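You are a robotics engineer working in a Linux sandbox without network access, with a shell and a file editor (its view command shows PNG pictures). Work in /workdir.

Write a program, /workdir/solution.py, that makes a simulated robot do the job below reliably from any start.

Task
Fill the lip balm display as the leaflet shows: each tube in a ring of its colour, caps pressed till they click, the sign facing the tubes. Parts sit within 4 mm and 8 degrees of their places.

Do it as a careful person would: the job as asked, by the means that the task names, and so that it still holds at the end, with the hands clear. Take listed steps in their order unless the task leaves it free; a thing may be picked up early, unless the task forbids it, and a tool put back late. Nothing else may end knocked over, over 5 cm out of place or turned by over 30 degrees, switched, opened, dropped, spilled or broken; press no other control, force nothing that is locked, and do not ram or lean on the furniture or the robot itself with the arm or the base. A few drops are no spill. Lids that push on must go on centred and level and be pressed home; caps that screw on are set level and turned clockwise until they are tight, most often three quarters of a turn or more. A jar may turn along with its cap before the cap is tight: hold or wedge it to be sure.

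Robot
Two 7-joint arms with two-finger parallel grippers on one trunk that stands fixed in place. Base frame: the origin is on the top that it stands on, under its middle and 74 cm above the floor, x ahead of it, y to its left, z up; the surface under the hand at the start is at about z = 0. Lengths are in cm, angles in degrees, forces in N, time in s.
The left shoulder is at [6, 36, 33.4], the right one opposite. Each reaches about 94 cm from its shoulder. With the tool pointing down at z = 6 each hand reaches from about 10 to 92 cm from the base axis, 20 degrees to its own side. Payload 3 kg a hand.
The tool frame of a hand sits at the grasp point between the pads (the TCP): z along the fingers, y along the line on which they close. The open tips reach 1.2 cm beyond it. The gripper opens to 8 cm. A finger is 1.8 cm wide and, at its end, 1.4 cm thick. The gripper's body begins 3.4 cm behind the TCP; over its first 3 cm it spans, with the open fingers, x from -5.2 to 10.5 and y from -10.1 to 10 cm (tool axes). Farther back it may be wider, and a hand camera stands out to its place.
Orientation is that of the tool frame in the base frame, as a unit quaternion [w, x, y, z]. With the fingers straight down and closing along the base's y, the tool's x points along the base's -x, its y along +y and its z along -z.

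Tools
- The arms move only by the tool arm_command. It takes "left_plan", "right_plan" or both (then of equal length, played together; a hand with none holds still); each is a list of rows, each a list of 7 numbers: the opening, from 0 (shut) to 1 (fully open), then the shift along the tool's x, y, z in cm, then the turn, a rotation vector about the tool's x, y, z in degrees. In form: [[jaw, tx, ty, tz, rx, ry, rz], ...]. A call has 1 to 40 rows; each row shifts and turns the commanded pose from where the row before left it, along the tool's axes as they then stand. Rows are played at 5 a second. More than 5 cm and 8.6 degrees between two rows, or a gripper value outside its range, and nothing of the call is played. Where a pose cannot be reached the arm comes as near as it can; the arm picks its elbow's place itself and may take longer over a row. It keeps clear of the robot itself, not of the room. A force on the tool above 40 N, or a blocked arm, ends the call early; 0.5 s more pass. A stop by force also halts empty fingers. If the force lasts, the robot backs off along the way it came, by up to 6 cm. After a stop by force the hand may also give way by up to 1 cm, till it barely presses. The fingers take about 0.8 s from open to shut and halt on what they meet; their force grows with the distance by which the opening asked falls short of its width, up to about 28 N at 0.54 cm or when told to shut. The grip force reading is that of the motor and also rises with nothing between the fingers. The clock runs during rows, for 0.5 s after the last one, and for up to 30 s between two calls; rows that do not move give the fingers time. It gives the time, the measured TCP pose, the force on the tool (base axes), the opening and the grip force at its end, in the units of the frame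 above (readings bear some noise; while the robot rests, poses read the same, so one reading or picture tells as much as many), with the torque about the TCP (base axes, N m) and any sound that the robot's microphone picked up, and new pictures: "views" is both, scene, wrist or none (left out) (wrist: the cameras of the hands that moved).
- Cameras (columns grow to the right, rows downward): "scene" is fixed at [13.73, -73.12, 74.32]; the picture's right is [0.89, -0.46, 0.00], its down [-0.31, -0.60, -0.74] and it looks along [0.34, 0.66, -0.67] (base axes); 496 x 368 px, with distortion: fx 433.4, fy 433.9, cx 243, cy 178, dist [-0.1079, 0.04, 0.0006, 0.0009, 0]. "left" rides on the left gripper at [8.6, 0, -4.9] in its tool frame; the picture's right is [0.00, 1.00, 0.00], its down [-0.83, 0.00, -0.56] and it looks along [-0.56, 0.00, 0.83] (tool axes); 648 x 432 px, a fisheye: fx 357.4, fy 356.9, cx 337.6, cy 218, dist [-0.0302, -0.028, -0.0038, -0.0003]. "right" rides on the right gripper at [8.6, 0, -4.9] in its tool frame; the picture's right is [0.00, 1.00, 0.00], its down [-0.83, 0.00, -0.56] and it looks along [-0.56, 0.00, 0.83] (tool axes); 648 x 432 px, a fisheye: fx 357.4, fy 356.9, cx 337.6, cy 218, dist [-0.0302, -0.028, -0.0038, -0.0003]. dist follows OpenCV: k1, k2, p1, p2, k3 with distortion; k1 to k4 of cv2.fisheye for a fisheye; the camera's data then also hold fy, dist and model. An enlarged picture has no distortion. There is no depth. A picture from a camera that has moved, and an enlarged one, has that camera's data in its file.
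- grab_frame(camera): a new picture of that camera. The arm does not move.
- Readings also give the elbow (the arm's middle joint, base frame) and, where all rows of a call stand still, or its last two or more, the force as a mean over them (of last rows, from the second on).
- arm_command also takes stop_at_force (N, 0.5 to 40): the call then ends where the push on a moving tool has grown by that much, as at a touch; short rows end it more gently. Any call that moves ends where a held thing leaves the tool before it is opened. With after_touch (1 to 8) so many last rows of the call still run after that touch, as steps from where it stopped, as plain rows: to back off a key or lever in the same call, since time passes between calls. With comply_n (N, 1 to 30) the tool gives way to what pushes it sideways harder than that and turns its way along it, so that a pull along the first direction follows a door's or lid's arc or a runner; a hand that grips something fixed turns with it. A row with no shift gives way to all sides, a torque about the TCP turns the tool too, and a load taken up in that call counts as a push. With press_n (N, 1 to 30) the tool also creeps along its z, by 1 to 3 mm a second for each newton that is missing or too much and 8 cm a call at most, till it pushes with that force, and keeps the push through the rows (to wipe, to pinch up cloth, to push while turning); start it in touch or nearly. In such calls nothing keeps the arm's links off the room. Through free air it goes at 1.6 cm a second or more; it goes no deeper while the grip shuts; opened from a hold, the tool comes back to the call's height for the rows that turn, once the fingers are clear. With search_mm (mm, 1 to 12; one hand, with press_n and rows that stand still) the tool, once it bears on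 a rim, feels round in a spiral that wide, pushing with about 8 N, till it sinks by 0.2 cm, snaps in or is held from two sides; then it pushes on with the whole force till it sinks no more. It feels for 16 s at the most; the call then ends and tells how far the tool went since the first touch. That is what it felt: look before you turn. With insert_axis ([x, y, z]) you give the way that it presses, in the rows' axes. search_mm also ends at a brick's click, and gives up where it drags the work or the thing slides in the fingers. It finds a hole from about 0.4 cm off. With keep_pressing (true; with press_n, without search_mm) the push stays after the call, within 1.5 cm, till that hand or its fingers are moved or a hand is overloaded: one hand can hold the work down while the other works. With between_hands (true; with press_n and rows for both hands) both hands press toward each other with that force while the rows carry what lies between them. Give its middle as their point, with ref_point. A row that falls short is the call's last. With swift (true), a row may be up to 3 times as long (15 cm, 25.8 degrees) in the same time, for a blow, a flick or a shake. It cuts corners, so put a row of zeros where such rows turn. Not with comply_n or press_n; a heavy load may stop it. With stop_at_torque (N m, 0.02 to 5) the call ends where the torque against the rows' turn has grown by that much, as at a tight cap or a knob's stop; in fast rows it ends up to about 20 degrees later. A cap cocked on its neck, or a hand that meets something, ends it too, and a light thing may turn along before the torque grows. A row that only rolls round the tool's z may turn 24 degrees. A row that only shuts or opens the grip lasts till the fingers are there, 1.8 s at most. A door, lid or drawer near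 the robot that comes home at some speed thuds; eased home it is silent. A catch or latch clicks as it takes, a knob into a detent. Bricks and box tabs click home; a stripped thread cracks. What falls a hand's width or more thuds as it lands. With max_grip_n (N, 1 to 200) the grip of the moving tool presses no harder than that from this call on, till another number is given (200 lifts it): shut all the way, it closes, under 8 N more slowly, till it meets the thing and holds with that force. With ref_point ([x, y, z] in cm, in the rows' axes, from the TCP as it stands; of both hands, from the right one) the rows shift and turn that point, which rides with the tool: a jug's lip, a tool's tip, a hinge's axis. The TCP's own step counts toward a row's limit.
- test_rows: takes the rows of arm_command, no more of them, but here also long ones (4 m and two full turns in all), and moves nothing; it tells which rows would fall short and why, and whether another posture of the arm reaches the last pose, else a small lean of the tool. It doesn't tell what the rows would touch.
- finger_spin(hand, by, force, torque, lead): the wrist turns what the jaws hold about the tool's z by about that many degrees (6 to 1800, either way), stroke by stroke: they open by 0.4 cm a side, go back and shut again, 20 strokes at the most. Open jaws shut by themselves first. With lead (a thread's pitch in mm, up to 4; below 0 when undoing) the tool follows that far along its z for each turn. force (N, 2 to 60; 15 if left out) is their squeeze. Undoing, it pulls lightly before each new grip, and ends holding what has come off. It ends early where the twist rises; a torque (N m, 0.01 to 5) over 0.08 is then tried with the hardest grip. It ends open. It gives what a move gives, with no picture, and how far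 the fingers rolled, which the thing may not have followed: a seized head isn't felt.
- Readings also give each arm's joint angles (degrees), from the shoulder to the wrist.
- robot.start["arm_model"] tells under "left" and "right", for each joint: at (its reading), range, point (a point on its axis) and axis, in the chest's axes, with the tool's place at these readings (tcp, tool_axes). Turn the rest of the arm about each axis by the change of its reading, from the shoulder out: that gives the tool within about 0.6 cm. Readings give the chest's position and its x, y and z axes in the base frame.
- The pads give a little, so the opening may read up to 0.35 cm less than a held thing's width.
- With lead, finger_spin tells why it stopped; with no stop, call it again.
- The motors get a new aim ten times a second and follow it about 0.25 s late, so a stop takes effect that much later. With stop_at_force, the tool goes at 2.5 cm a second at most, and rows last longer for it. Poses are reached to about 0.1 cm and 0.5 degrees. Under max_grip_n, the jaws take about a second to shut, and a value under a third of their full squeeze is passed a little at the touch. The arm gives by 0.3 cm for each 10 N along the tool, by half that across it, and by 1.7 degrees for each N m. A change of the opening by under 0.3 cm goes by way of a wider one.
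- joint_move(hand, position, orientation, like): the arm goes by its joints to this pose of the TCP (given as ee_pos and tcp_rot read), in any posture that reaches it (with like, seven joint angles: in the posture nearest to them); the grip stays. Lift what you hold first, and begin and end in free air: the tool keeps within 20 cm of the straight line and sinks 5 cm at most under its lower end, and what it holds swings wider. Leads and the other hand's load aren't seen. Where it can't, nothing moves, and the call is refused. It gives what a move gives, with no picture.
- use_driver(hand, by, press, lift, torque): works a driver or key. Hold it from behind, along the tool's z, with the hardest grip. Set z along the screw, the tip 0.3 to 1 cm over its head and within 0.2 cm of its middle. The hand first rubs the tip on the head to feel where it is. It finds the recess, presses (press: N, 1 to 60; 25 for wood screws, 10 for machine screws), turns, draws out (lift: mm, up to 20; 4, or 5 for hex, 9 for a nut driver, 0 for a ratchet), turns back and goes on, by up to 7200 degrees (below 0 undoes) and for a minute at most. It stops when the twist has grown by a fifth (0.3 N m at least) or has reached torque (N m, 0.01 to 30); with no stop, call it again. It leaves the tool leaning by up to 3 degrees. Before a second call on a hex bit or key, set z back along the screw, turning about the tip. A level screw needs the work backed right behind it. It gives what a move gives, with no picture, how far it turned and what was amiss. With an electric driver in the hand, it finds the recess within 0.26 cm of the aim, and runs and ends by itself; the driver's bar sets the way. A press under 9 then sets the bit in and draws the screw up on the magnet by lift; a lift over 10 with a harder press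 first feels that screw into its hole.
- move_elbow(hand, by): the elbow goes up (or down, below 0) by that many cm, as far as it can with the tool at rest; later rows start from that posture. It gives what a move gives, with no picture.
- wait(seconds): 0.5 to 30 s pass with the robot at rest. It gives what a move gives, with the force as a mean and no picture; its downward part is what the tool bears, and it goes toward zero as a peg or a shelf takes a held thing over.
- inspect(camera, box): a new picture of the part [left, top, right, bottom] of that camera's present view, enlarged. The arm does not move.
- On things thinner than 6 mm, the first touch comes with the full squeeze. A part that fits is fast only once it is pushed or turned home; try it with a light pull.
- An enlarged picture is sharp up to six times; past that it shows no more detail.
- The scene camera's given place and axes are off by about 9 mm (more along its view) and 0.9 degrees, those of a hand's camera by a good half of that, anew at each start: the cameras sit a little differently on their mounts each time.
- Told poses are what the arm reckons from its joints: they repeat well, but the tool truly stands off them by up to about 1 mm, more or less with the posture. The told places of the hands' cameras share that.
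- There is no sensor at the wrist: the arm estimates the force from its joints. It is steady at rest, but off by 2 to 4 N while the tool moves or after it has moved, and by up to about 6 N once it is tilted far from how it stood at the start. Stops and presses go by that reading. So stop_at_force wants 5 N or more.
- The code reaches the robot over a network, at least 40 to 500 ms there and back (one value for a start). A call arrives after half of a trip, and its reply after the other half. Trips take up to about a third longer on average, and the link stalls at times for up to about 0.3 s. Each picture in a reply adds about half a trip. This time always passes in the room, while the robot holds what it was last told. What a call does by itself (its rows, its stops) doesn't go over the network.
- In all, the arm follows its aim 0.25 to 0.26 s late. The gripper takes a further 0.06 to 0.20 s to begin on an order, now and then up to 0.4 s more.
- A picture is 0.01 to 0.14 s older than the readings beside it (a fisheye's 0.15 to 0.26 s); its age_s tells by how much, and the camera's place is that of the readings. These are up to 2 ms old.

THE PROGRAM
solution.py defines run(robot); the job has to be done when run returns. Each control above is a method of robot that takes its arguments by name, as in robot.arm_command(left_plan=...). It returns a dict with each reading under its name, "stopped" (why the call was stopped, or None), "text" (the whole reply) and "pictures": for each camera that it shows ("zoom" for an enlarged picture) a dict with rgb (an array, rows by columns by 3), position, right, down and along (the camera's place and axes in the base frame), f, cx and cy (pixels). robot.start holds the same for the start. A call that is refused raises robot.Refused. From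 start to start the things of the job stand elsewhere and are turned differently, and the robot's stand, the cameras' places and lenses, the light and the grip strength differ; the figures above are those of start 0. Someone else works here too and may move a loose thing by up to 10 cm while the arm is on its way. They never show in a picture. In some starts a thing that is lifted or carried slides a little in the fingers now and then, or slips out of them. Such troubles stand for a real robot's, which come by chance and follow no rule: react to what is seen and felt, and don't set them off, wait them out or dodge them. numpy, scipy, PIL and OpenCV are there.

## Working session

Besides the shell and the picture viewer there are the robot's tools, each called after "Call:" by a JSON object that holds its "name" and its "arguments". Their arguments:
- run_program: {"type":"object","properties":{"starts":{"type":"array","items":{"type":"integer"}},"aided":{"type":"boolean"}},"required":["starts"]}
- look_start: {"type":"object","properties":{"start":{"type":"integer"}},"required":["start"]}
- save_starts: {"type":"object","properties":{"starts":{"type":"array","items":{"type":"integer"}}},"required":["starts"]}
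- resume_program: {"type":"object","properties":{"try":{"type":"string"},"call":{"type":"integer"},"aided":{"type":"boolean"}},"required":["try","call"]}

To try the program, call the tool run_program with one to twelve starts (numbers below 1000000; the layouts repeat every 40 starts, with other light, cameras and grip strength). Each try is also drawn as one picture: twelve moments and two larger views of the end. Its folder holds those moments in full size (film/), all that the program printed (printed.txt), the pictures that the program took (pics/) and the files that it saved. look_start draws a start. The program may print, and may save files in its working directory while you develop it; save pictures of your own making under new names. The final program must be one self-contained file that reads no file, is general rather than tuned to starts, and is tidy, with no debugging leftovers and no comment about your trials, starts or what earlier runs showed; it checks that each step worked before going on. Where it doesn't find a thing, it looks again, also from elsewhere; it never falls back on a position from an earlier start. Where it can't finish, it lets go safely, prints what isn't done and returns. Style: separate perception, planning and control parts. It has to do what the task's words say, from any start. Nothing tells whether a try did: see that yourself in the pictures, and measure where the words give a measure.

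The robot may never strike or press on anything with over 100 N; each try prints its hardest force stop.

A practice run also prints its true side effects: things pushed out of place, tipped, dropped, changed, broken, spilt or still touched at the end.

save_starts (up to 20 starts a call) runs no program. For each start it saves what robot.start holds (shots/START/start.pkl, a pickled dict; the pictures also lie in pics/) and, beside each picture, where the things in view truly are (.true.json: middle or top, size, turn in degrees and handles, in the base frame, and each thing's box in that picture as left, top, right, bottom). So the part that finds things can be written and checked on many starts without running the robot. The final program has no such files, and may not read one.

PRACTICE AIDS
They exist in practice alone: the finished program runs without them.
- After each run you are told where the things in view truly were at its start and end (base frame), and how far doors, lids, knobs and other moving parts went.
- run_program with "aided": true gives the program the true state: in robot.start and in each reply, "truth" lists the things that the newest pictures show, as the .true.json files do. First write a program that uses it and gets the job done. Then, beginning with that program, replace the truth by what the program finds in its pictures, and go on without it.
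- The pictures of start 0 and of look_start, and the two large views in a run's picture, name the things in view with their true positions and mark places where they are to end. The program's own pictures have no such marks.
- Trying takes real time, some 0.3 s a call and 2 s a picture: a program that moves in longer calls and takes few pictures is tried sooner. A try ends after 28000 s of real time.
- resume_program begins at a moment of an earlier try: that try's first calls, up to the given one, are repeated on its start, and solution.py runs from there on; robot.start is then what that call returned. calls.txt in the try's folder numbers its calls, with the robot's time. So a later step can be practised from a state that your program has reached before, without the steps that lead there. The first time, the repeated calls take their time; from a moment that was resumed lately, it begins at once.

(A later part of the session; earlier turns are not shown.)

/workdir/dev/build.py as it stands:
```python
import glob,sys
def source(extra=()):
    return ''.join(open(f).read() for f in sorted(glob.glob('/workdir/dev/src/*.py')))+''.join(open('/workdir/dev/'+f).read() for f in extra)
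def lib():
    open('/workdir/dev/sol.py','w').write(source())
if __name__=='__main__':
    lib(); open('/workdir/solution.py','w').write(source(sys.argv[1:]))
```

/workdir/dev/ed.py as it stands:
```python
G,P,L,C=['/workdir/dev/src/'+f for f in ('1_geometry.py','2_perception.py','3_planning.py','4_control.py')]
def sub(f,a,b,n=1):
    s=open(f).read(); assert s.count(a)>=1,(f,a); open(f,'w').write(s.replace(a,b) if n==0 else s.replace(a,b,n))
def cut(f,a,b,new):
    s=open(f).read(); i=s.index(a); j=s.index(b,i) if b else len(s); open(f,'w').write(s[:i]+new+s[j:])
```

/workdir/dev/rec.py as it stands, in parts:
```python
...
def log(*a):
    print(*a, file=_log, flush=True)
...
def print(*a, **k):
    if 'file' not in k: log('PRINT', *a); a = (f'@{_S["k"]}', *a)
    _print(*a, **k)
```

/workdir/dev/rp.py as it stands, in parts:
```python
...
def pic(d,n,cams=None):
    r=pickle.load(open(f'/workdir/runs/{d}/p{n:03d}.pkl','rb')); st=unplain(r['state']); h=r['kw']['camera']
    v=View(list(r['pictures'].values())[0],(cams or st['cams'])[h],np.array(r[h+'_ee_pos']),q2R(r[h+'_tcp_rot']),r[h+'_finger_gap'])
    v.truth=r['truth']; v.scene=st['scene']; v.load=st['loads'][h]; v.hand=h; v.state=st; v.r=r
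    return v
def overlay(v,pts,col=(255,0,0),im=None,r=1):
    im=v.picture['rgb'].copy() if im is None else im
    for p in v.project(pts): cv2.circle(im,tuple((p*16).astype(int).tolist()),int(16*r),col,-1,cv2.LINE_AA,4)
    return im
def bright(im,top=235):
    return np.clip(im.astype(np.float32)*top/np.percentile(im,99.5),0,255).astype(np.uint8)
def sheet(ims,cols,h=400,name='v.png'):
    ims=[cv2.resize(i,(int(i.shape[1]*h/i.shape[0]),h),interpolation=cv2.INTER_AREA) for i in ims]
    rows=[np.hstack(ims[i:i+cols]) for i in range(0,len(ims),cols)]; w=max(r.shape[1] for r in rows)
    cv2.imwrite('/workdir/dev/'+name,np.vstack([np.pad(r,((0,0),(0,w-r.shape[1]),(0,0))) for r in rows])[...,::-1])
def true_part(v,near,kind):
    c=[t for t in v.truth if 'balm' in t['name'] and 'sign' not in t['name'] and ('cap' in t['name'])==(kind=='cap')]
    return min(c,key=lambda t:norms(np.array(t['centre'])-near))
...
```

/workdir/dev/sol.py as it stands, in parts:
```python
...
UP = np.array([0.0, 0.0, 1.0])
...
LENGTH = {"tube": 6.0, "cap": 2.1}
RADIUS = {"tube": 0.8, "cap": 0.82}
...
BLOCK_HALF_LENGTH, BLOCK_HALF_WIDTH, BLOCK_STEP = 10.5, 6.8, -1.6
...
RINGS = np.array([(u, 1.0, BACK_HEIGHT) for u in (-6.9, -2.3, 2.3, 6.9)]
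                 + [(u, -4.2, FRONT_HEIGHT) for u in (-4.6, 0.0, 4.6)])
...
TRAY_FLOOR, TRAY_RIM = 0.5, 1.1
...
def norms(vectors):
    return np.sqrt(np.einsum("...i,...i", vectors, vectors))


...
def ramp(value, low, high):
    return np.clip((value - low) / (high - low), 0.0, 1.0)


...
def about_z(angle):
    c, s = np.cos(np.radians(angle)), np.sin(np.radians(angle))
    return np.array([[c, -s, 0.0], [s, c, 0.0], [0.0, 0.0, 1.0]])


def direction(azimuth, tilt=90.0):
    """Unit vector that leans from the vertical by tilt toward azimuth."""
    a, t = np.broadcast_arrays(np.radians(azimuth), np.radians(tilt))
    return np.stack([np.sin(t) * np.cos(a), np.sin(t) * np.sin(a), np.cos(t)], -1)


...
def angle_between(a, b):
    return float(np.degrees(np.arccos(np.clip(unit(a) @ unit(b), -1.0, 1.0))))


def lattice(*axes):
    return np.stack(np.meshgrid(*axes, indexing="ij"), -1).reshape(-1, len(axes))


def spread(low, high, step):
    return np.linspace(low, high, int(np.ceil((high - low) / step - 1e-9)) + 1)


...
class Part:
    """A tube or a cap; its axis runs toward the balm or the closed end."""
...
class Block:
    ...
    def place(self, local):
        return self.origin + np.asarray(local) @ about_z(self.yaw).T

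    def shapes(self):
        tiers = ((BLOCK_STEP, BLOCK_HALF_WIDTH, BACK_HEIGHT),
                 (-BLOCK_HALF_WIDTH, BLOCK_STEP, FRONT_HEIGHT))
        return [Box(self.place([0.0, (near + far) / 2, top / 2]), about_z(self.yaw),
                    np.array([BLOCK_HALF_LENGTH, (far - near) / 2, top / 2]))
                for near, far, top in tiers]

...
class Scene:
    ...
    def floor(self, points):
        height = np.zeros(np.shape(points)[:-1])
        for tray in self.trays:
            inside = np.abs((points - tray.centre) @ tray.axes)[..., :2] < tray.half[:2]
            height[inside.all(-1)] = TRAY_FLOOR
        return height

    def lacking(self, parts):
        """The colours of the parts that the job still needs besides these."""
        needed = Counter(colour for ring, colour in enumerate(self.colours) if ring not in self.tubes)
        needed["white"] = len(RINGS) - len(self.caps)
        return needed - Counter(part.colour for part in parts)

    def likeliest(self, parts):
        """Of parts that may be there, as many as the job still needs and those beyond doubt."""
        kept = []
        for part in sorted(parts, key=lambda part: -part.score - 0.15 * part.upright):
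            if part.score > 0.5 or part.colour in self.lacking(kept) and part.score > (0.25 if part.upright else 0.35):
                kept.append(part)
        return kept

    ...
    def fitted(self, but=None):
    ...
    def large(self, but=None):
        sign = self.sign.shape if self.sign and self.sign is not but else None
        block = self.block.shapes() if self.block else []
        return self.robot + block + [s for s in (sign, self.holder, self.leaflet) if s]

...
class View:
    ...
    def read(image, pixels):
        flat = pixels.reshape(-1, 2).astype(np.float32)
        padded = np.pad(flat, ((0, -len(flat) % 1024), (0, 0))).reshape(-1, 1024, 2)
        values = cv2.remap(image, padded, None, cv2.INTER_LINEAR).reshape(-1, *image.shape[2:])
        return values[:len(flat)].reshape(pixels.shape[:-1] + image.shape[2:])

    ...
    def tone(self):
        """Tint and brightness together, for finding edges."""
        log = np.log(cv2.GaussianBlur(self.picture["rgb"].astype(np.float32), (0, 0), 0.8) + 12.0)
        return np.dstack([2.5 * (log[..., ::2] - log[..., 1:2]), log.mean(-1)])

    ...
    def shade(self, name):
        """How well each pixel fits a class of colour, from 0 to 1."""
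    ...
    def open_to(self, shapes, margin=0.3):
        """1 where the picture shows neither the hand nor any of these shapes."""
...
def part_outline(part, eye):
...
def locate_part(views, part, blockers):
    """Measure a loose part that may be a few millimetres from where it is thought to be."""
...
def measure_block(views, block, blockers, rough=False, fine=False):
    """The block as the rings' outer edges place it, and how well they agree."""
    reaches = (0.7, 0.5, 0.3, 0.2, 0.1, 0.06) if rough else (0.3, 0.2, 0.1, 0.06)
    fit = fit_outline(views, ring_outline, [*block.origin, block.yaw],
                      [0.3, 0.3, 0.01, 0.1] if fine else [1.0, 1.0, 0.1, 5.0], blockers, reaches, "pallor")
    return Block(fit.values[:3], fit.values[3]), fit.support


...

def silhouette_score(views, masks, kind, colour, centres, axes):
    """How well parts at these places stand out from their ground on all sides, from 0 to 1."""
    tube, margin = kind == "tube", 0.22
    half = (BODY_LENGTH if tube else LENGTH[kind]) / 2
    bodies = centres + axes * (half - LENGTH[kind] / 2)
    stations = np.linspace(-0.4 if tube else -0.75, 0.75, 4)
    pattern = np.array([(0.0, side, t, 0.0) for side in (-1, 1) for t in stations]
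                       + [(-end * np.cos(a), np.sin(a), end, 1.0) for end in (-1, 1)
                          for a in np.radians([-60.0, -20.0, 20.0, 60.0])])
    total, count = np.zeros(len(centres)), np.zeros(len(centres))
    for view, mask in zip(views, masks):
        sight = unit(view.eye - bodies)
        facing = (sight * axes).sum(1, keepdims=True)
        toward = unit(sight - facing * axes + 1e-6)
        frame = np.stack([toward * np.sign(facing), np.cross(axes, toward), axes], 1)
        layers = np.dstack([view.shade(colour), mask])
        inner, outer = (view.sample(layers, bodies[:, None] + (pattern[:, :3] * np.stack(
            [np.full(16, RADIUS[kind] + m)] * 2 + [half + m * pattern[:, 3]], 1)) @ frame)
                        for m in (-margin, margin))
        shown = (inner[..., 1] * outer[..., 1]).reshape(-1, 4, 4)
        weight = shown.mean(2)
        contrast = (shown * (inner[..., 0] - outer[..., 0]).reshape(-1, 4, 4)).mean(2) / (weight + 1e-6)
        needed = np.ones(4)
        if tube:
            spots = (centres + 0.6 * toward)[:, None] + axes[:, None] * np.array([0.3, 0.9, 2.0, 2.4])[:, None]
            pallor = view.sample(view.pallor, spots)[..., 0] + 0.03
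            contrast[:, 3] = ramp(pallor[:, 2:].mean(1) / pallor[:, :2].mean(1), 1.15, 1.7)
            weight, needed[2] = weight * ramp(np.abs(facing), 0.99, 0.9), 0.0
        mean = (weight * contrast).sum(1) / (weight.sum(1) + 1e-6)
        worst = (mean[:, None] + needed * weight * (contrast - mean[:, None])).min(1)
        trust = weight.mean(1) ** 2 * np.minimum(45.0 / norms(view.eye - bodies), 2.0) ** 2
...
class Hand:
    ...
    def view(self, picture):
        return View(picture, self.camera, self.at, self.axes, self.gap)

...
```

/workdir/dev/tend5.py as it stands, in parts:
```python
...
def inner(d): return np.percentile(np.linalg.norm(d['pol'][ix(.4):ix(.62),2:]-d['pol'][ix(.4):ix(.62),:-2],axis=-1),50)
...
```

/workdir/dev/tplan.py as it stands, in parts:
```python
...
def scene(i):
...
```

Call:
{"name": "run_program", "arguments": {"starts": [244,250,251,253,254,255,257,258], "aided": true}}

```text
start 244: the program ran to its end; ended at 999 s after 566 calls; force stops 0; side effects: none; picture: runs/025_start244/film.png
truly, at the start (base frame, cm): display block middle [41.8, 16.8, 2.3], turned 177.0 degrees; orange lip balm middle [20.3, -1.1, 3.0], turned -13.0 degrees; purple lip balm middle [19.2, 5.2, 3.0], turned 22.0 degrees; purple lip balm middle [28.1, -4.3, 3.0], turned -14.0 degrees; orange lip balm middle [28.7, 3.1, 3.0], turned 4.0 degrees; green lip balm middle [50.0, 1.0, 3.0], turned 69.0 degrees; orange lip balm middle [38.0, -3.2, 3.0], turned -52.0 degrees; green lip balm middle [38.5, -23.9, 3.5], turned -127.0 degrees; lip balm sign middle [43.5, 38.5, 6.5], turned -90.0 degrees; lip balm cap middle [27.2, 18.4, 1.1], turned 130.0 degrees; lip balm cap middle [24.5, 42.1, 1.1], turned -110.0 degrees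; lip balm cap middle [18.6, 32.6, 0.8], turned 145.0 degrees; lip balm cap middle [52.0, 31.6, 1.1], turned -85.0 degrees; lip balm cap middle [44.6, 26.8, 1.1], turned -107.0 degrees; lip balm cap middle [38.7, 37.6, 1.6], turned 104.0 degrees; lip balm cap middle [32.6, 3.2, 1.1], turned 169.0 degrees
truly, at the end (base frame, cm): display block middle [41.8, 16.8, 2.3], turned 177.0 degrees; orange lip balm middle [42.0, 21.0, 4.2], turned -56.0 degrees; purple lip balm middle [39.5, 16.0, 6.0], turned 10.0 degrees; purple lip balm middle [44.1, 15.7, 6.0], turned 55.0 degrees; orange lip balm middle [34.9, 16.2, 6.0], turned 1.0 degrees; green lip balm middle [46.6, 20.8, 4.2], turned 126.0 degrees; orange lip balm middle [48.6, 15.4, 6.0], turned -25.0 degrees; green lip balm middle [37.4, 21.3, 4.2], turned -110.0 degrees; lip balm sign middle [41.4, 11.4, 9.0], turned 177.0 degrees; lip balm cap middle [39.5, 16.0, 8.7], turned -103.0 degrees; lip balm cap middle [46.6, 20.8, 6.9], turned -42.0 degrees; lip balm cap middle [37.4, 21.3, 6.9], turned -168.0 degrees; lip balm cap middle [48.6, 15.4, 8.7], turned -168.0 degrees; lip balm cap middle [42.0, 21.0, 6.9], turned -50.0 degrees; lip balm cap middle [34.9, 16.2, 8.7], turned -130.0 degrees; lip balm cap middle [44.1, 15.7, 8.7], turned -164.0 degrees
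@566 undone []
@566 t 999.4 pics 135 calls 566 drops 0

start 250: the program ran to its end; ended at 2342 s after 1300 calls; force stops 0; side effects: none; picture: runs/025_start250/film.png
truly, at the start (base frame, cm): display block middle [29.2, 11.0, 2.3], turned 5.0 degrees; orange lip balm middle [23.6, -5.4, 3.0], turned -102.0 degrees; purple lip balm middle [30.9, -32.3, 3.0], turned 97.0 degrees; purple lip balm middle [44.4, 9.2, 3.0], turned 158.0 degrees; orange lip balm middle [39.6, -5.3, 3.0], turned -146.0 degrees; green lip balm middle [26.2, -22.4, 3.5], turned -62.0 degrees; orange lip balm middle [39.6, -24.5, 3.5], turned 0.0 degrees; green lip balm middle [22.0, -25.5, 3.5], turned 75.0 degrees; lip balm sign middle [38.5, 38.5, 6.5], turned -90.0 degrees; lip balm cap middle [18.3, 24.6, 1.1], turned 83.0 degrees; lip balm cap middle [38.0, 21.6, 1.1], turned 5.0 degrees; lip balm cap middle [18.0, 36.2, 1.1], turned 80.0 degrees; lip balm cap middle [37.3, 25.1, 1.1], turned -92.0 degrees; lip balm cap middle [46.3, 28.3, 1.1], turned -50.0 degrees; lip balm cap middle [22.4, 54.8, 1.1], turned -41.0 degrees; lip balm cap middle [30.3, 45.0, 1.6], turned 146.0 degrees
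truly, at the end (base frame, cm): display block middle [29.2, 11.0, 2.3], turned 5.0 degrees; orange lip balm middle [35.9, 12.7, 6.0], turned -78.0 degrees; purple lip balm middle [31.3, 12.3, 6.0], turned 153.0 degrees; purple lip balm middle [26.7, 11.8, 6.0], turned -167.0 degrees; orange lip balm middle [22.2, 11.4, 6.0], turned -120.0 degrees; green lip balm middle [25.0, 6.5, 4.2], turned -26.0 degrees; orange lip balm middle [29.6, 6.9, 4.2], turned 56.0 degrees; green lip balm middle [34.2, 7.3, 4.2], turned 110.0 degrees; lip balm sign middle [38.5, 38.5, 6.5], turned -90.0 degrees; lip balm cap middle [26.7, 11.8, 8.7], turned 29.0 degrees; lip balm cap middle [22.2, 11.4, 8.7], turned -140.0 degrees; lip balm cap middle [35.9, 12.7, 8.7], turned 100.0 degrees; lip balm cap middle [27.0, 16.4, 5.7], turned -82.0 degrees; lip balm cap middle [25.0, 6.5, 6.9], turned -140.0 degrees; lip balm cap middle [29.6, 6.9, 6.9], turned 158.0 degrees; lip balm cap middle [31.3, 12.3, 8.7], turned 12.0 degrees
@171 the white cap slipped from the fingers
@225 the white cap slipped from the fingers
@305 the white cap slipped from the fingers
@571 the white cap is no longer as it was seen
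@828 no white cap is in sight and in reach
@882 no white cap is in sight and in reach
@917 no white cap is in sight and in reach
@954 no white cap is in sight and in reach
@1013 no white cap is in sight and in reach
@1054 no white cap is in sight and in reach
@1091 no white cap is in sight and in reach
@1126 no white cap is in sight and in reach
@1161 no white cap is in sight and in reach
@1198 no white cap is in sight and in reach
@1233 no white cap is in sight and in reach
@1268 no white cap is in sight and in reach
@1300 "solution.py", line 2520, in _dropping
    return _play(self, rows, **options)
  File "solution.py", line 1791, in play
    self.reading = self.robot.arm_command(**{f"{self.name}_plan": rows[first:first + 40]},
                   ~~~~~~~~~~~~~~~~~~~~~~^^^^^^^^^^^^^^^^^^^^^^^^^^^^^^^^^^^^^^^^^^^^^^^^^
                                          views="none", **options)
                                          ^^^^^^^^^^^^^^^^^^^^^^^^
  File "solution.py", line 2452, in call
    assert _S['k'] < _S.get('limit', 900), 'dev limit'
           ^^^^^^^^^^^^^^^^^^^^^^^^^^^^^^
AssertionError: dev limit

@1300 t 2342.0 pics 397 calls 1300 drops 3

start 251: the program ran to its end; ended at 1339 s after 626 calls; force stops 0; side effects: none; picture: runs/025_start251/film.png
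truly, at the start (base frame, cm): display block middle [23.0, 10.0, 2.3], turned -68.0 degrees; orange lip balm middle [48.8, -2.6, 3.0], turned -6.0 degrees; purple lip balm middle [50.7, 6.9, 3.0], turned -80.0 degrees; purple lip balm middle [23.7, -31.0, 3.0], turned 70.0 degrees; orange lip balm middle [50.6, -32.2, 3.0], turned -119.0 degrees; green lip balm middle [51.5, -14.3, 3.0], turned -115.0 degrees; orange lip balm middle [39.3, 7.9, 3.0], turned -74.0 degrees; green lip balm middle [23.6, -27.0, 3.0], turned -79.0 degrees; lip balm sign middle [41.4, 38.0, 6.5], turned -87.0 degrees; lip balm cap middle [49.4, 39.4, 1.1], turned 60.0 degrees; lip balm cap middle [32.2, 50.9, 1.1], turned -104.0 degrees; lip balm cap middle [52.2, 31.1, 1.1], turned -108.0 degrees; lip balm cap middle [42.0, 13.5, 1.1], turned -105.0 degrees; lip balm cap middle [38.1, 24.1, 1.1], turned -101.0 degrees; lip balm cap middle [37.4, 33.9, 1.6], turned -166.0 degrees; lip balm cap middle [45.9, 14.2, 1.1], turned 136.0 degrees
truly, at the end (base frame, cm): display block middle [23.0, 10.0, 2.3], turned -68.0 degrees; orange lip balm middle [26.4, 4.0, 6.0], turned 76.0 degrees; purple lip balm middle [23.1, 12.5, 6.0], turned 12.0 degrees; purple lip balm middle [24.7, 8.2, 6.0], turned -19.0 degrees; orange lip balm middle [19.1, 8.5, 4.2], turned 32.0 degrees; green lip balm middle [17.4, 12.7, 4.2], turned 67.0 degrees; orange lip balm middle [21.3, 16.7, 6.0], turned -52.0 degrees; green lip balm middle [20.8, 4.2, 4.2], turned -118.0 degrees; lip balm sign middle [28.0, 11.8, 9.0], turned -68.0 degrees; lip balm cap middle [26.4, 4.0, 8.7], turned 121.0 degrees; lip balm cap middle [17.4, 12.7, 6.9], turned 58.0 degrees; lip balm cap middle [24.7, 8.2, 8.7], turned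 134.0 degrees; lip balm cap middle [23.1, 12.5, 8.7], turned -94.0 degrees; lip balm cap middle [20.8, 4.2, 6.9], turned 17.0 degrees; lip balm cap middle [19.1, 8.5, 6.9], turned 25.0 degrees; lip balm cap middle [21.3, 16.7, 8.7], turned -153.0 degrees
@231 the white cap slipped from the fingers
@321 the cap's top was in doubt
@626 undone []
@626 t 1338.4 pics 150 calls 626 drops 1

start 253: the program ran to its end; ended at 847 s after 517 calls; force stops 0; side effects: none; picture: runs/025_start253/film.png
truly, at the start (base frame, cm): display block middle [28.8, -4.4, 2.3], turned -1.0 degrees; orange lip balm middle [22.8, -25.5, 3.5], turned 116.0 degrees; purple lip balm middle [29.6, -32.0, 3.5], turned -164.0 degrees; purple lip balm middle [43.3, -6.1, 3.0], turned -51.0 degrees; orange lip balm middle [17.2, -18.3, 3.0], turned 92.0 degrees; green lip balm middle [42.9, -12.0, 3.0], turned 85.0 degrees; orange lip balm middle [23.2, -21.6, 3.5], turned -158.0 degrees; green lip balm middle [13.5, -15.5, 3.0], turned 152.0 degrees; lip balm sign middle [38.5, 35.3, 6.5], turned -86.0 degrees; lip balm cap middle [20.1, 7.6, 1.1], turned 28.0 degrees; lip balm cap middle [34.3, 21.4, 1.1], turned -52.0 degrees; lip balm cap middle [34.2, 42.6, 1.6], turned -172.0 degrees; lip balm cap middle [30.1, 16.6, 1.1], turned 152.0 degrees; lip balm cap middle [16.0, 31.3, 1.1], turned -19.0 degrees; lip balm cap middle [34.9, 34.9, 1.6], turned -127.0 degrees; lip balm cap middle [45.4, 17.0, 1.1], turned 127.0 degrees
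truly, at the end (base frame, cm): display block middle [28.8, -4.4, 2.3], turned -1.0 degrees; orange lip balm middle [28.7, -8.5, 4.2], turned 136.0 degrees; purple lip balm middle [31.1, -3.5, 6.0], turned -176.0 degrees; purple lip balm middle [26.5, -3.4, 6.0], turned 175.0 degrees; orange lip balm middle [35.6, -3.5, 6.0], turned 142.0 degrees; green lip balm middle [24.0, -8.5, 4.2], turned 24.0 degrees; orange lip balm middle [21.9, -3.3, 6.0], turned -149.0 degrees; green lip balm middle [33.3, -8.6, 4.2], turned -49.0 degrees; lip balm sign middle [28.9, 1.4, 9.0], turned -1.0 degrees; lip balm cap middle [21.9, -3.3, 8.7], turned 48.0 degrees; lip balm cap middle [31.1, -3.5, 8.7], turned -24.0 degrees; lip balm cap middle [24.0, -8.5, 6.9], turned 178.0 degrees; lip balm cap middle [26.5, -3.4, 8.7], turned 170.0 degrees; lip balm cap middle [33.3, -8.6, 6.9], turned 50.0 degrees; lip balm cap middle [28.7, -8.5, 6.9], turned -28.0 degrees; lip balm cap middle [35.6, -3.5, 8.7], turned 76.0 degrees
@343 the left arm fell short
@517 undone []
@517 t 847.0 pics 121 calls 517 drops 0

start 254: the program ran to its end; ended at 934 s after 492 calls; force stops 0; side effects: none; picture: runs/025_start254/film.png
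truly, at the start (base frame, cm): display block middle [20.3, 4.1, 2.3], turned 72.0 degrees; orange lip balm middle [43.7, -41.3, 3.0], turned -138.0 degrees; purple lip balm middle [16.5, -11.5, 3.0], turned -127.0 degrees; purple lip balm middle [37.6, -2.9, 3.0], turned -62.0 degrees; orange lip balm middle [28.1, -12.3, 3.0], turned -9.0 degrees; green lip balm middle [38.1, -46.6, 3.0], turned 30.0 degrees; orange lip balm middle [20.6, -25.3, 3.0], turned -45.0 degrees; green lip balm middle [37.3, -20.2, 3.5], turned -51.0 degrees; lip balm sign middle [43.5, 28.5, 6.5], turned -90.0 degrees; lip balm cap middle [54.9, 9.4, 1.1], turned 146.0 degrees; lip balm cap middle [54.0, 24.1, 1.1], turned -136.0 degrees; lip balm cap middle [35.3, 4.9, 1.1], turned -35.0 degrees; lip balm cap middle [20.7, 25.4, 1.1], turned 9.0 degrees; lip balm cap middle [22.4, 20.2, 1.1], turned 72.0 degrees; lip balm cap middle [52.1, 16.4, 1.1], turned 54.0 degrees; lip balm cap middle [40.8, 16.3, 1.1], turned 165.0 degrees
truly, at the end (base frame, cm): display block middle [20.3, 4.1, 2.3], turned 72.0 degrees; orange lip balm middle [21.5, 10.9, 6.0], turned -66.0 degrees; purple lip balm middle [20.1, 6.6, 6.0], turned -85.0 degrees; purple lip balm middle [18.6, 2.1, 6.0], turned -91.0 degrees; orange lip balm middle [17.3, -2.2, 6.0], turned -47.0 degrees; green lip balm middle [25.7, 7.1, 4.2], turned 152.0 degrees; orange lip balm middle [24.3, 2.7, 4.2], turned -123.0 degrees; green lip balm middle [22.9, -1.6, 4.2], turned 41.0 degrees; lip balm sign middle [15.1, 5.7, 9.0], turned 72.0 degrees; lip balm cap middle [20.1, 6.6, 8.7], turned 168.0 degrees; lip balm cap middle [21.5, 10.9, 8.7], turned -164.0 degrees; lip balm cap middle [18.6, 2.1, 8.7], turned -74.0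 degrees; lip balm cap middle [24.3, 2.7, 6.9], turned 80.0 degrees; lip balm cap middle [25.7, 7.1, 6.9], turned 123.0 degrees; lip balm cap middle [17.3, -2.2, 8.7], turned -14.0 degrees; lip balm cap middle [22.9, -1.6, 6.9], turned -173.0 degrees
@395 the white cap is no longer as it was seen
@492 undone []
@492 t 933.6 pics 118 calls 492 drops 0

start 255: the program ran to its end; ended at 851 s after 544 calls; force stops 0; side effects: none; picture: runs/025_start255/film.png
truly, at the start (base frame, cm): display block middle [25.7, -3.2, 2.3], turned -174.0 degrees; orange lip balm middle [33.0, -38.5, 3.5], turned 100.0 degrees; purple lip balm middle [39.6, 3.2, 3.0], turned 133.0 degrees; purple lip balm middle [42.2, -20.1, 3.0], turned 97.0 degrees; orange lip balm middle [40.6, -16.4, 3.0], turned -139.0 degrees; green lip balm middle [35.8, -29.8, 3.5], turned 99.0 degrees; orange lip balm middle [20.5, -26.1, 3.0], turned 165.0 degrees; green lip balm middle [50.0, -14.6, 3.0], turned 102.0 degrees; lip balm sign middle [43.5, 23.5, 6.5], turned -90.0 degrees; lip balm cap middle [52.0, 29.7, 1.1], turned -80.0 degrees; lip balm cap middle [36.2, 9.7, 1.1], turned 23.0 degrees; lip balm cap middle [22.0, 21.8, 1.1], turned 114.0 degrees; lip balm cap middle [39.0, 23.9, 1.6], turned 64.0 degrees; lip balm cap middle [21.4, 17.5, 1.1], turned 147.0 degrees; lip balm cap middle [43.8, 9.6, 1.1], turned 81.0 degrees; lip balm cap middle [26.2, 35.8, 1.1], turned -114.0 degrees
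truly, at the end (base frame, cm): display block middle [25.7, -3.2, 2.3], turned -174.0 degrees; orange lip balm middle [25.3, 0.9, 4.2], turned -146.0 degrees; purple lip balm middle [28.1, -4.0, 6.0], turned 139.0 degrees; purple lip balm middle [23.6, -4.5, 6.0], turned 73.0 degrees; orange lip balm middle [32.6, -3.6, 6.0], turned -143.0 degrees; green lip balm middle [20.7, 0.5, 4.2], turned -176.0 degrees; orange lip balm middle [18.9, -4.9, 6.0], turned 90.0 degrees; green lip balm middle [29.9, 1.4, 4.2], turned 168.0 degrees; lip balm sign middle [26.2, -8.6, 9.0], turned -174.0 degrees; lip balm cap middle [28.1, -4.0, 8.7], turned -74.0 degrees; lip balm cap middle [23.6, -4.5, 8.7], turned -21.0 degrees; lip balm cap middle [29.9, 1.4, 6.9], turned 70.0 degrees; lip balm cap middle [25.3, 0.9, 6.9], turned -100.0 degrees; lip balm cap middle [18.9, -4.9, 8.7], turned -129.0 degrees; lip balm cap middle [32.6, -3.6, 8.7], turned 46.0 degrees; lip balm cap middle [20.7, 0.5, 6.9], turned 102.0 degrees
@296 the orange tube slipped from the fingers
@544 undone []
@544 t 851.3 pics 136 calls 544 drops 1

start 257: the program ran to its end; ended at 2349 s after 1300 calls; force stops 0; side effects: none; picture: runs/025_start257/film.png
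truly, at the start (base frame, cm): display block middle [30.5, -5.6, 2.3], turned -89.0 degrees; orange lip balm middle [29.8, -21.6, 3.0], turned -81.0 degrees; purple lip balm middle [44.4, -18.2, 3.0], turned 36.0 degrees; purple lip balm middle [24.7, -19.4, 3.0], turned -88.0 degrees; orange lip balm middle [33.3, -22.0, 3.0], turned -32.0 degrees; green lip balm middle [21.3, -37.9, 3.5], turned 88.0 degrees; orange lip balm middle [44.9, -35.4, 3.0], turned 6.0 degrees; green lip balm middle [33.9, -47.2, 3.5], turned 30.0 degrees; lip balm sign middle [38.5, 23.5, 6.5], turned -90.0 degrees; lip balm cap middle [44.2, 11.2, 1.1], turned -132.0 degrees; lip balm cap middle [45.9, 17.1, 1.1], turned 55.0 degrees; lip balm cap middle [17.1, 32.6, 1.1], turned 44.0 degrees; lip balm cap middle [10.7, 5.1, 1.1], turned 150.0 degrees; lip balm cap middle [19.5, 5.5, 1.1], turned -4.0 degrees; lip balm cap middle [26.1, 29.6, 1.6], turned 68.0 degrees; lip balm cap middle [17.0, 13.3, 1.1], turned -63.0 degrees
truly, at the end (base frame, cm): display block middle [30.5, -5.6, 2.3], turned -89.0 degrees; orange lip balm middle [26.3, -5.6, 4.2], turned -130.0 degrees; purple lip balm middle [31.4, -3.2, 6.0], turned -33.0 degrees; purple lip balm middle [31.5, -7.8, 6.0], turned -127.0 degrees; orange lip balm middle [31.7, -12.5, 6.0], turned 18.0 degrees; green lip balm middle [26.4, -10.2, 4.2], turned 59.0 degrees; orange lip balm middle [31.4, 1.4, 6.0], turned 87.0 degrees; green lip balm middle [26.3, -1.0, 4.2], turned -140.0 degrees; lip balm sign middle [36.1, -5.3, 9.0], turned -89.0 degrees; lip balm cap middle [31.4, 1.4, 8.7], turned 169.0 degrees; lip balm cap middle [31.4, -3.2, 8.7], turned 127.0 degrees; lip balm cap middle [26.3, -5.6, 6.9], turned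 -171.0 degrees; lip balm cap middle [26.3, -1.0, 6.9], turned -79.0 degrees; lip balm cap middle [33.5, -5.4, 5.4], turned -94.0 degrees; lip balm cap middle [31.7, -12.5, 8.7], turned 8.0 degrees; lip balm cap middle [31.5, -7.8, 8.7], turned -112.0 degrees
@226 the white cap slipped from the fingers
@539 no white cap is in sight and in reach
@586 no white cap is in sight and in reach
@634 no white cap is in sight and in reach
@691 no white cap is in sight and in reach
@739 no white cap is in sight and in reach
@787 no white cap is in sight and in reach
@844 no white cap is in sight and in reach
@892 no white cap is in sight and in reach
@940 no white cap is in sight and in reach
@990 no white cap is in sight and in reach
@1047 no white cap is in sight and in reach
@1095 no white cap is in sight and in reach
@1152 no white cap is in sight and in reach
@1209 no white cap is in sight and in reach
@1300 "solution.py", line 2520, in _dropping
    return _play(self, rows, **options)
  File "solution.py", line 1791, in play
    self.reading = self.robot.arm_command(**{f"{self.name}_plan": rows[first:first + 40]},
                   ~~~~~~~~~~~~~~~~~~~~~~^^^^^^^^^^^^^^^^^^^^^^^^^^^^^^^^^^^^^^^^^^^^^^^^^
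                                          views="none", **options)
                                          ^^^^^^^^^^^^^^^^^^^^^^^^
  File "solution.py", line 2452, in call
    assert _S['k'] < _S.get('limit', 900), 'dev limit'
           ^^^^^^^^^^^^^^^^^^^^^^^^^^^^^^
AssertionError: dev limit

@1300 t 2349.1 pics 410 calls 1300 drops 1

start 258: the program ran to its end; ended at 1066 s after 579 calls; force stops 0; side effects: none; picture: runs/025_start258/film.png
truly, at the start (base frame, cm): display block middle [35.5, -0.5, 2.3], turned -90.0 degrees; orange lip balm middle [31.7, -24.4, 3.5], turned 113.0 degrees; purple lip balm middle [26.0, -25.4, 3.5], turned -71.0 degrees; purple lip balm middle [50.0, -8.5, 3.0], turned 135.0 degrees; orange lip balm middle [45.5, -5.0, 3.0], turned 170.0 degrees; green lip balm middle [41.2, -15.6, 3.0], turned 178.0 degrees; orange lip balm middle [34.6, -40.9, 3.5], turned -124.0 degrees; green lip balm middle [38.8, -39.0, 3.5], turned 164.0 degrees; lip balm sign middle [43.5, 28.5, 6.5], turned -90.0 degrees; lip balm cap middle [49.8, 5.6, 1.1], turned -50.0 degrees; lip balm cap middle [22.1, 1.9, 1.1], turned -125.0 degrees; lip balm cap middle [39.3, 27.0, 1.6], turned 152.0 degrees; lip balm cap middle [24.4, -10.0, 1.1], turned -70.0 degrees; lip balm cap middle [23.8, 44.2, 1.1], turned 63.0 degrees; green face cloth middle [33.0, -52.5, 3.1], its own corners [[35.6, -48.0, 0.3], [25.6, -49.2, 0.3], [26.8, -57.5, 0.3], [43.4, -51.8, 0.5]], 18% lying open; pink sock middle [61.5, 20.9, 1.6], its own corners (two of the hem, then the upper outer ends) [[68.4, 19.8, 1.0], [57.7, 18.9, 4.9], [65.8, 20.7, 0.2], [65.9, 15.2, 0.9]], the middle of its top edge [61.1, 25.3, 0.1], 40% lying open
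truly, at the end (base frame, cm): display block middle [35.5, -0.5, 2.3], turned -90.0 degrees; orange lip balm middle [36.5, -7.4, 6.0], turned 124.0 degrees; purple lip balm middle [36.5, 1.8, 6.0], turned -41.0 degrees; purple lip balm middle [36.5, -2.8, 6.0], turned -44.0 degrees; orange lip balm middle [36.5, 6.4, 6.0], turned -101.0 degrees; green lip balm middle [31.3, 4.1, 4.2], turned -83.0 degrees; orange lip balm middle [31.3, -0.5, 4.2], turned 46.0 degrees; green lip balm middle [31.3, -5.1, 4.2], turned -56.0 degrees; lip balm sign middle [41.1, -0.4, 9.0], turned -90.0 degrees; lip balm cap middle [36.5, 6.4, 8.7], turned 30.0 degrees; lip balm cap middle [36.5, -2.8, 8.7], turned -144.0 degrees; lip balm cap middle [31.3, -5.1, 6.9], turned -28.0 degrees; lip balm cap middle [36.5, 1.8, 8.7], turned -20.0 degrees; lip balm cap middle [31.3, -0.5, 6.9], turned -128.0 degrees; lip balm cap middle [36.5, -7.4, 8.7], turned 126.0 degrees; lip balm cap middle [31.3, 4.1, 6.9], turned 56.0 degrees
@96 the purple tube slipped from the fingers
@579 undone []
@579 t 1066.3 pics 143 calls 579 drops 1
```

```bash
cd /workdir/dev; export OMP_NUM_THREADS=1; for r in 250 257; do grep -n -E "INJECT|take_stock|look_everywhere" ../runs/025_start$r/log.txt | head -12 | tr '\n' ' '; echo; done; cat > a.py <<'E'
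from rp import *
ims=[]
for d,c in (('025_start250',np.array([27.0,16.4,5.7])),('025_start257',np.array([33.5,-5.4,5.4]))):
    L=open(f'/workdir/runs/{d}/log.txt').read().split('\n')
    idx=[i for i,l in enumerate(L) if l.startswith('take_stock')]
    i=idx[-3]; ns=[int(m.group(1)) for l in L[i:i+25] if (m:=re.search(r' p(\d+) \[',l))][:3]
    print(d,ns)
    for n in ns:
        v=pic(d,n); t=true_part(v,c,'cap'); ims.append(bright(v.picture['rgb']))
    print(t)
sheet(ims,3,480)
E
python a.py
```

```text
238:INJECT white cap 242:look_everywhere @172 270:take_stock @198 347:INJECT white cap 350:look_everywhere @225 378:take_stock @251 501:INJECT white cap 504:look_everywhere @305 534:take_stock @333 1296:look_everywhere @829 1327:take_stock @858 1398:look_everywhere @882 
327:INJECT white cap 330:look_everywhere @226 360:take_stock @254 816:look_everywhere @540 844:take_stock @566 911:look_everywhere @586 939:take_stock @612 1008:look_everywhere @634 1038:take_stock @662 1113:look_everywhere @691 1141:take_stock @717 1210:look_everywhere @739 
025_start250 [365, 366, 367]
{'name': 'lip balm cap', 'centre': [27.0, 16.4, 5.7], 'size': [1.7, 1.7, 2.1], 'yaw': -82.0, 'tilt': 0, 'foot_top_z': [4.6, 6.7]}
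025_start257 [375, 376, 377]
{'name': 'lip balm cap', 'centre': [33.8, -5.2, 5.4], 'size': [1.7, 1.7, 2.1], 'yaw': -96.0, 'tilt': 90, 'foot_top_z': [4.4, 6.5]}
```

View /workdir/dev/v.png

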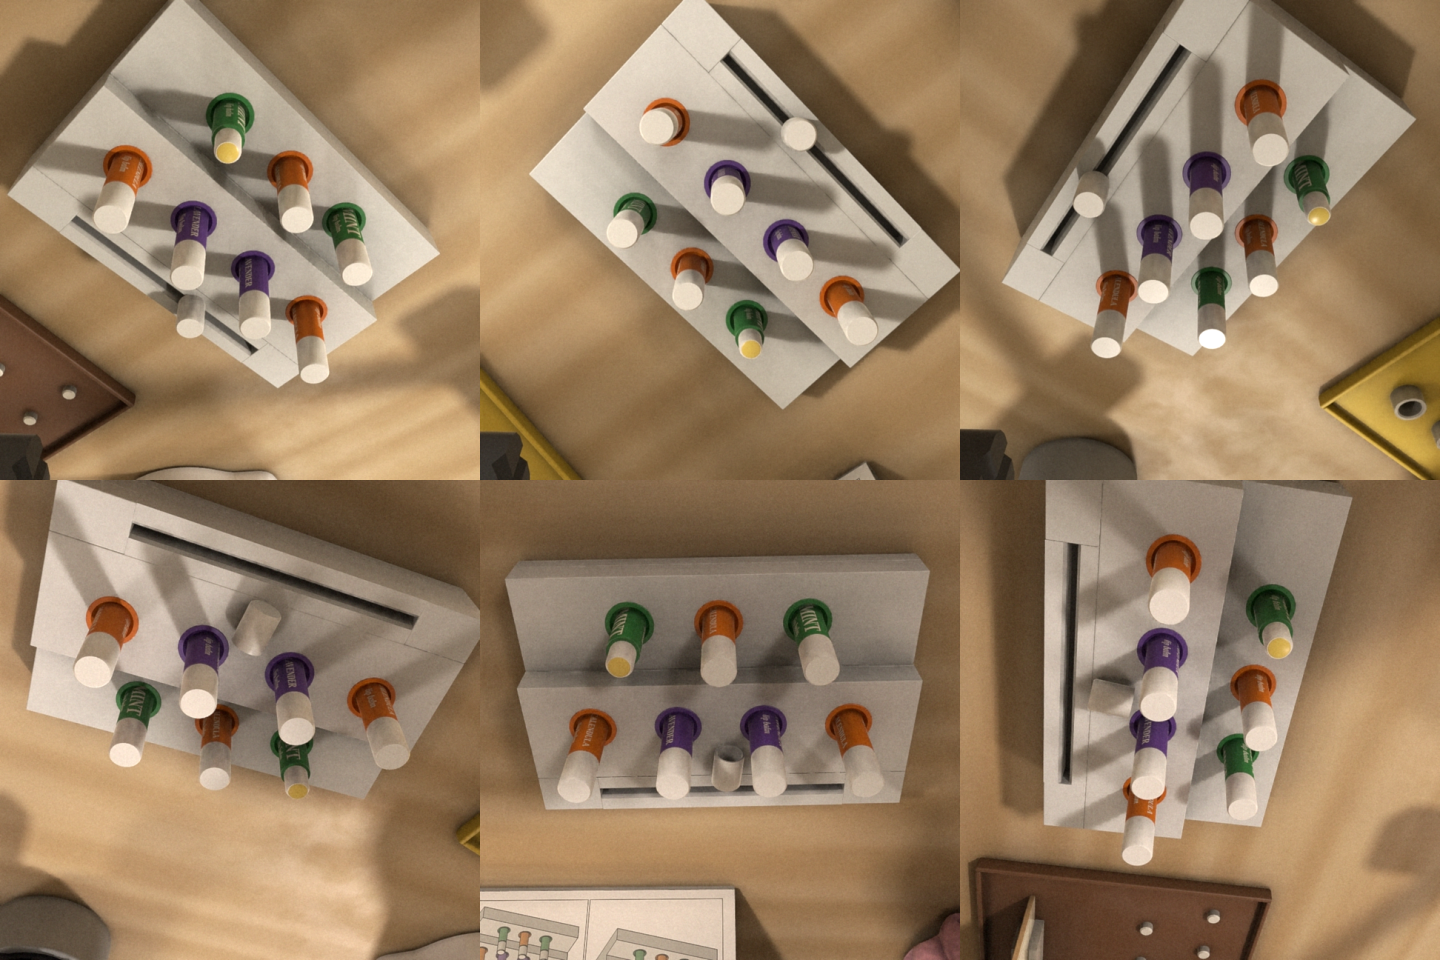

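```bash
cd /workdir/dev; export OMP_NUM_THREADS=1; cat > e5.py <<'E'
from ed import *
sub(G,'''            height[inside.all(-1)] = TRAY_FLOOR
        return height
''','''            height[inside.all(-1)] = TRAY_FLOOR
        for tier in self.block.shapes():
            inside = np.abs((points - tier.centre) @ tier.axes)[..., :2] < tier.half[:2]
            height[inside.all(-1)] = 2 * tier.half[2]
        return height

    def resting(self, kind, places, axes):
        """The middles of parts with these axes once they are let down over these places."""
        along = np.linspace(-0.5, 0.5, 9)[:, None, None] * LENGTH[kind] * axes
        heights = (self.floor(places + along) - along[..., 2]).max(0) + RADIUS[kind] * norms(axes[:, :2])
        return np.column_stack([places[:, :2], heights])

    def strays(self):
        """The loose parts that have come to rest on the display."""
        return [part for part in self.loose if self.floor(np.array([part.foot, part.top])).max() > TRAY_RIM]
''')
sub(P,'''def silhouette_score(views, masks, kind, colour, centres, axes):
    """How well parts at these places stand out from their ground on all sides, from 0 to 1."""
    tube, margin = kind == "tube", 0.22
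''','''def silhouette_score(views, masks, kind, colour, centres, axes, by_shading=False):
    """How well parts at these places stand out from their ground on all sides, from 0 to 1.

    On a ground of their own colour, only their shading sets them off.
    """
    tube, margin = kind == "tube", MARGIN if by_shading else 0.22
''')
sub(P,'''        layers = np.dstack([view.shade(colour), mask])
''','''        layers = np.dstack([view.shade(colour), mask, view.tone[..., 2]])
''')
sub(P,'''        contrast = (shown * (inner[..., 0] - outer[..., 0]).reshape(-1, 4, 4)).mean(2) / (weight + 1e-6)
''','''        step = inner - outer
        step = inner[..., 0] * ramp(np.abs(step[..., 2]), *STEP) if by_shading else step[..., 0]
        contrast = (shown * step.reshape(-1, 4, 4)).mean(2) / (weight + 1e-6)
''')
open(P,'a').write('''

MARGIN, STEP = 0.15, (0.02, 0.12)


def find_stray(views, scene, colour):
    """The likeliest part of this colour on the display itself, outside the rings."""
    kind = "cap" if colour == "white" else "tube"
    others = scene.fitted() + [part.shape for part in scene.loose] + [scene.sign.shape] * scene.sign_fitted
    masks = [view.open_to(others, 0.15) for view in views]

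    def rated(trials):
        axes = direction(*trials[:, 2:].T)
        centres = scene.resting(kind, trials[:, :2] @ np.eye(3)[:2], axes)
        scores = silhouette_score(views, masks, kind, colour, centres, axes, by_shading=kind == "cap")
        best = int(np.argmax(scores))
        return trials[best], Part(kind, colour, centres[best], axes[best], float(scores[best]))

    step, beyond, tilts = (0.25, 0.0, (90.0,)) if kind == "cap" else (0.5, 1.5, (90.0, 65.0, 115.0))
    places = scene.block.place(lattice(*(spread(-half - beyond, half + beyond, step)
                                         for half in (BLOCK_HALF_LENGTH, BLOCK_HALF_WIDTH)), [0.0]))[:, :2]
    ways = [(0.0, 0.0), *product(np.arange(0.0, 180.0 if kind == "cap" else 360.0, 15.0), tilts)]
    found = []
    for values, part in sorted((rated(np.hstack([places, np.tile(way, (len(places), 1))])) for way in ways),
                               key=lambda pair: -pair[1].score)[:5]:
        free = [1.0, 1.0, values[3] != 0.0, values[3] % 90.0 != 0.0]
        for size in (1.0, 1.0, 0.5, 0.5, 0.25):
            values, part = rated(values + size * lattice(*[[0.0, -1.0, 1.0]] * 4) * free * [step / 2, step / 2, 5, 5])
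        found.append(part)
    return max(found, key=lambda part: part.score)
''')
E
python e5.py; cat > tstray.py <<'E'
from rp import *
import os
def triples(d):
    L=open(f'/workdir/runs/{d}/log.txt').read().split('\n'); out=[]
    for i,l in enumerate(L):
        if l.startswith('take_stock'):
            ns=[]
            for m in L[i+1:i+40]:
                if 'height_in_seat' in m or 'measure_block' in m: break
                if (k:=re.search(r' p(\d+) \[',m)): ns.append(int(k.group(1)))
            if len(ns)>1: out.append(ns)
    return out
def one(d,ns,colours):
    V=[pic(d,n) for n in ns]; sc=V[-1].scene; out=[]
    sc.block=measure_block(V,sc.block,sc.fitted(),rough=True)[0]
    T=[t for t in V[-1].truth or [] if 'balm' in t['name'] and 'sign' not in t['name'] and sc.floor(np.array([t['centre']],float))[0]>1 and norms(np.array(t['centre'])[:2]-sc.block.place(RINGS)[:,:2]).min()>0.4]
    sc.loose=[p for p in sc.loose if p not in sc.strays()]
    for c in colours:
        t0=time.time(); p=find_stray(V,sc,c); blockers=sc.large()+sc.fitted(); q,sup=locate_part(V,p,blockers)
        e=min([norms(p.centre-t['centre']) for t in T],default=99); e2=min([norms(q.centre-t['centre']) for t in T],default=99)
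        out.append(f'{c[0]} {p.score:.2f} s{sup:.2f}'+(f' HIT e{e:.2f}>{e2:.2f} t{angle_between(p.axis,UP):.0f}' if e<1 else '')+f' {time.time()-t0:.0f}s')
    return f"{d} {ns[0]} "+' | '.join(out)+'  '+' '.join(f"{t['name'][:6]}{np.round((np.array(t['centre'])-sc.block.origin)@about_z(sc.block.yaw),1)}t{t.get('tilt')}" for t in T)
if __name__=='__main__':
    from multiprocessing import Pool
    colours=[{'w':'white','o':'orange','p':'purple','g':'green'}[c] for c in sys.argv[1]]; jobs=[]
    for g in sys.argv[3:]:
        for p in sorted(glob.glob('/workdir/runs/'+g)):
            d=os.path.basename(p); jobs+=[(d,ns,colours) for ns in triples(d)[:int(sys.argv[2])]]
    with Pool(2) as P:
        for r in P.starmap(one,jobs,1): print(r)
E
time python tstray.py w 5 '025_*' '024_start259' '023_start24[78]'
```

```text
multiprocessing.pool.RemoteTraceback: 
"""
Traceback (most recent call last):
  File "/workdir/dev/tstray.py", line 19, in one
    t0=time.time(); p=find_stray(V,sc,c); blockers=sc.large()+sc.fitted(); q,sup=locate_part(V,p,blockers)
                      ~~~~~~~~~~^^^^^^^^
  File "/workdir/dev/sol.py", line 1123, in find_stray
    others = scene.fitted() + [part.shape for part in scene.loose] + [scene.sign.shape] * scene.sign_fitted
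                                                                      ^^^^^^^^^^^^^^^^
AttributeError: 'NoneType' object has no attribute 'shape'
"""

The above exception was the direct cause of the following exception:

Traceback (most recent call last):
  File "/workdir/dev/tstray.py", line 30, in <module>
    for r in P.starmap(one,jobs,1): print(r)
             ~~~~~~~~~^^^^^^^^^^^^
AttributeError: 'NoneType' object has no attribute 'shape'

real	0m25.743s
user	0m47.735s
sys	0m0.749s
```

```bash
cd /workdir/dev; export OMP_NUM_THREADS=1; python - <<'E'
from ed import *
sub(P,"others = scene.fitted() + [part.shape for part in scene.loose] + [scene.sign.shape] * scene.sign_fitted","others = scene.fitted() + [thing.shape for thing in (*scene.loose, scene.sign) if thing]")
E
time python tstray.py w 5 '025_*' '024_start259' '023_start24[78]'
```

```text
025_start244 132 w 0.67 s0.33 2s  
025_start250 58 w 0.73 s0.16 2s  
025_start250 75 w 0.84 s0.68 HIT e0.19>0.11 t0 2s  lip ba[-1.6  5.5  5.5]t0
025_start250 98 w 0.79 s0.81 HIT e0.19>0.05 t0 2s  lip ba[-1.6  5.5  5.7]t0
025_start250 221 w 0.75 s0.76 HIT e0.34>0.05 t0 1s  lip ba[-1.6  5.5  5.6]t0
025_start250 239 w 0.82 s0.79 HIT e0.06>0.03 t0 1s  lip ba[-1.6  5.5  5.6]t0
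025_start251 71 w 0.75 s0.28 3s  
025_start251 147 w 0.73 s0.33 2s  
025_start253 118 w 0.81 s0.20 2s  
025_start254 115 w 0.81 s0.29 3s  
025_start255 88 w 0.83 s0.16 2s  
025_start255 133 w 0.90 s0.13 2s  
025_start257 70 w 0.76 s0.67 HIT e0.15>0.10 t90 2s  lip ba[-0.3  3.2  5.3]t90
025_start257 147 w 0.81 s0.29 HIT e0.68>0.52 t90 2s  lip ba[-0.3  3.2  5.5]t90
025_start257 165 w 0.72 s0.43 2s  lip ba[-0.3  3.2  5.3]t90
025_start257 183 w 0.84 s0.73 HIT e0.17>0.04 t90 2s  lip ba[-0.4  3.3  5.5]t90
025_start257 204 w 0.79 s0.34 2s  lip ba[-0.3  3.2  5.3]t90
025_start258 40 w 0.50 s0.25 1s  
025_start258 140 w 0.81 s0.29 1s  
024_start259 40 w 0.60 s0.22 1s  
024_start259 85 w 0.55 s0.19 1s  
024_start259 100 w 0.57 s0.18 2s  
024_start259 115 w 0.55 s0.19 2s  
024_start259 130 w 0.62 s0.20 1s  
023_start247 58 w 0.66 s0.21 1s  
023_start247 132 w 0.74 s0.48 2s  
023_start248 121 w 0.75 s0.26 1s  
023_start248 130 w 0.75 s0.37 2s  
real	0m30.188s
user	0m56.805s
sys	0m0.852s
```

```bash
cd /workdir/dev; export OMP_NUM_THREADS=1; cat > a.py <<'E'
from tstray import *
ims=[]
for d,k in (('025_start255',1),('025_start253',0),('025_start257',2),('023_start247',1)):
    ns=triples(d)[k]; V=[pic(d,n) for n in ns]; sc=V[-1].scene
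    p=find_stray(V,sc,'white'); print(d,p.score,(p.centre-sc.block.origin)@about_z(sc.block.yaw),p.axis)
    for v in V:
        o=part_outline(p,v.eye); ims.append(overlay(v,o[0][o[2]],im=bright(v.picture['rgb']),r=2))
sheet(ims,6,270)
E
python a.py
```

```text
025_start255 0.8956147788469448 [-7.32 -2.18  3.82] [0. 0. 1.]
025_start253 0.7792829992455862 [-3.56  3.53  5.46] [0.83 0.56 0.  ]
025_start257 0.7722589726726972 [-3.94 -2.6   3.63] [-0.69  0.72  0.  ]
023_start247 0.7227058911656745 [-4.88 -3.3   3.87] [0. 0. 1.]
```

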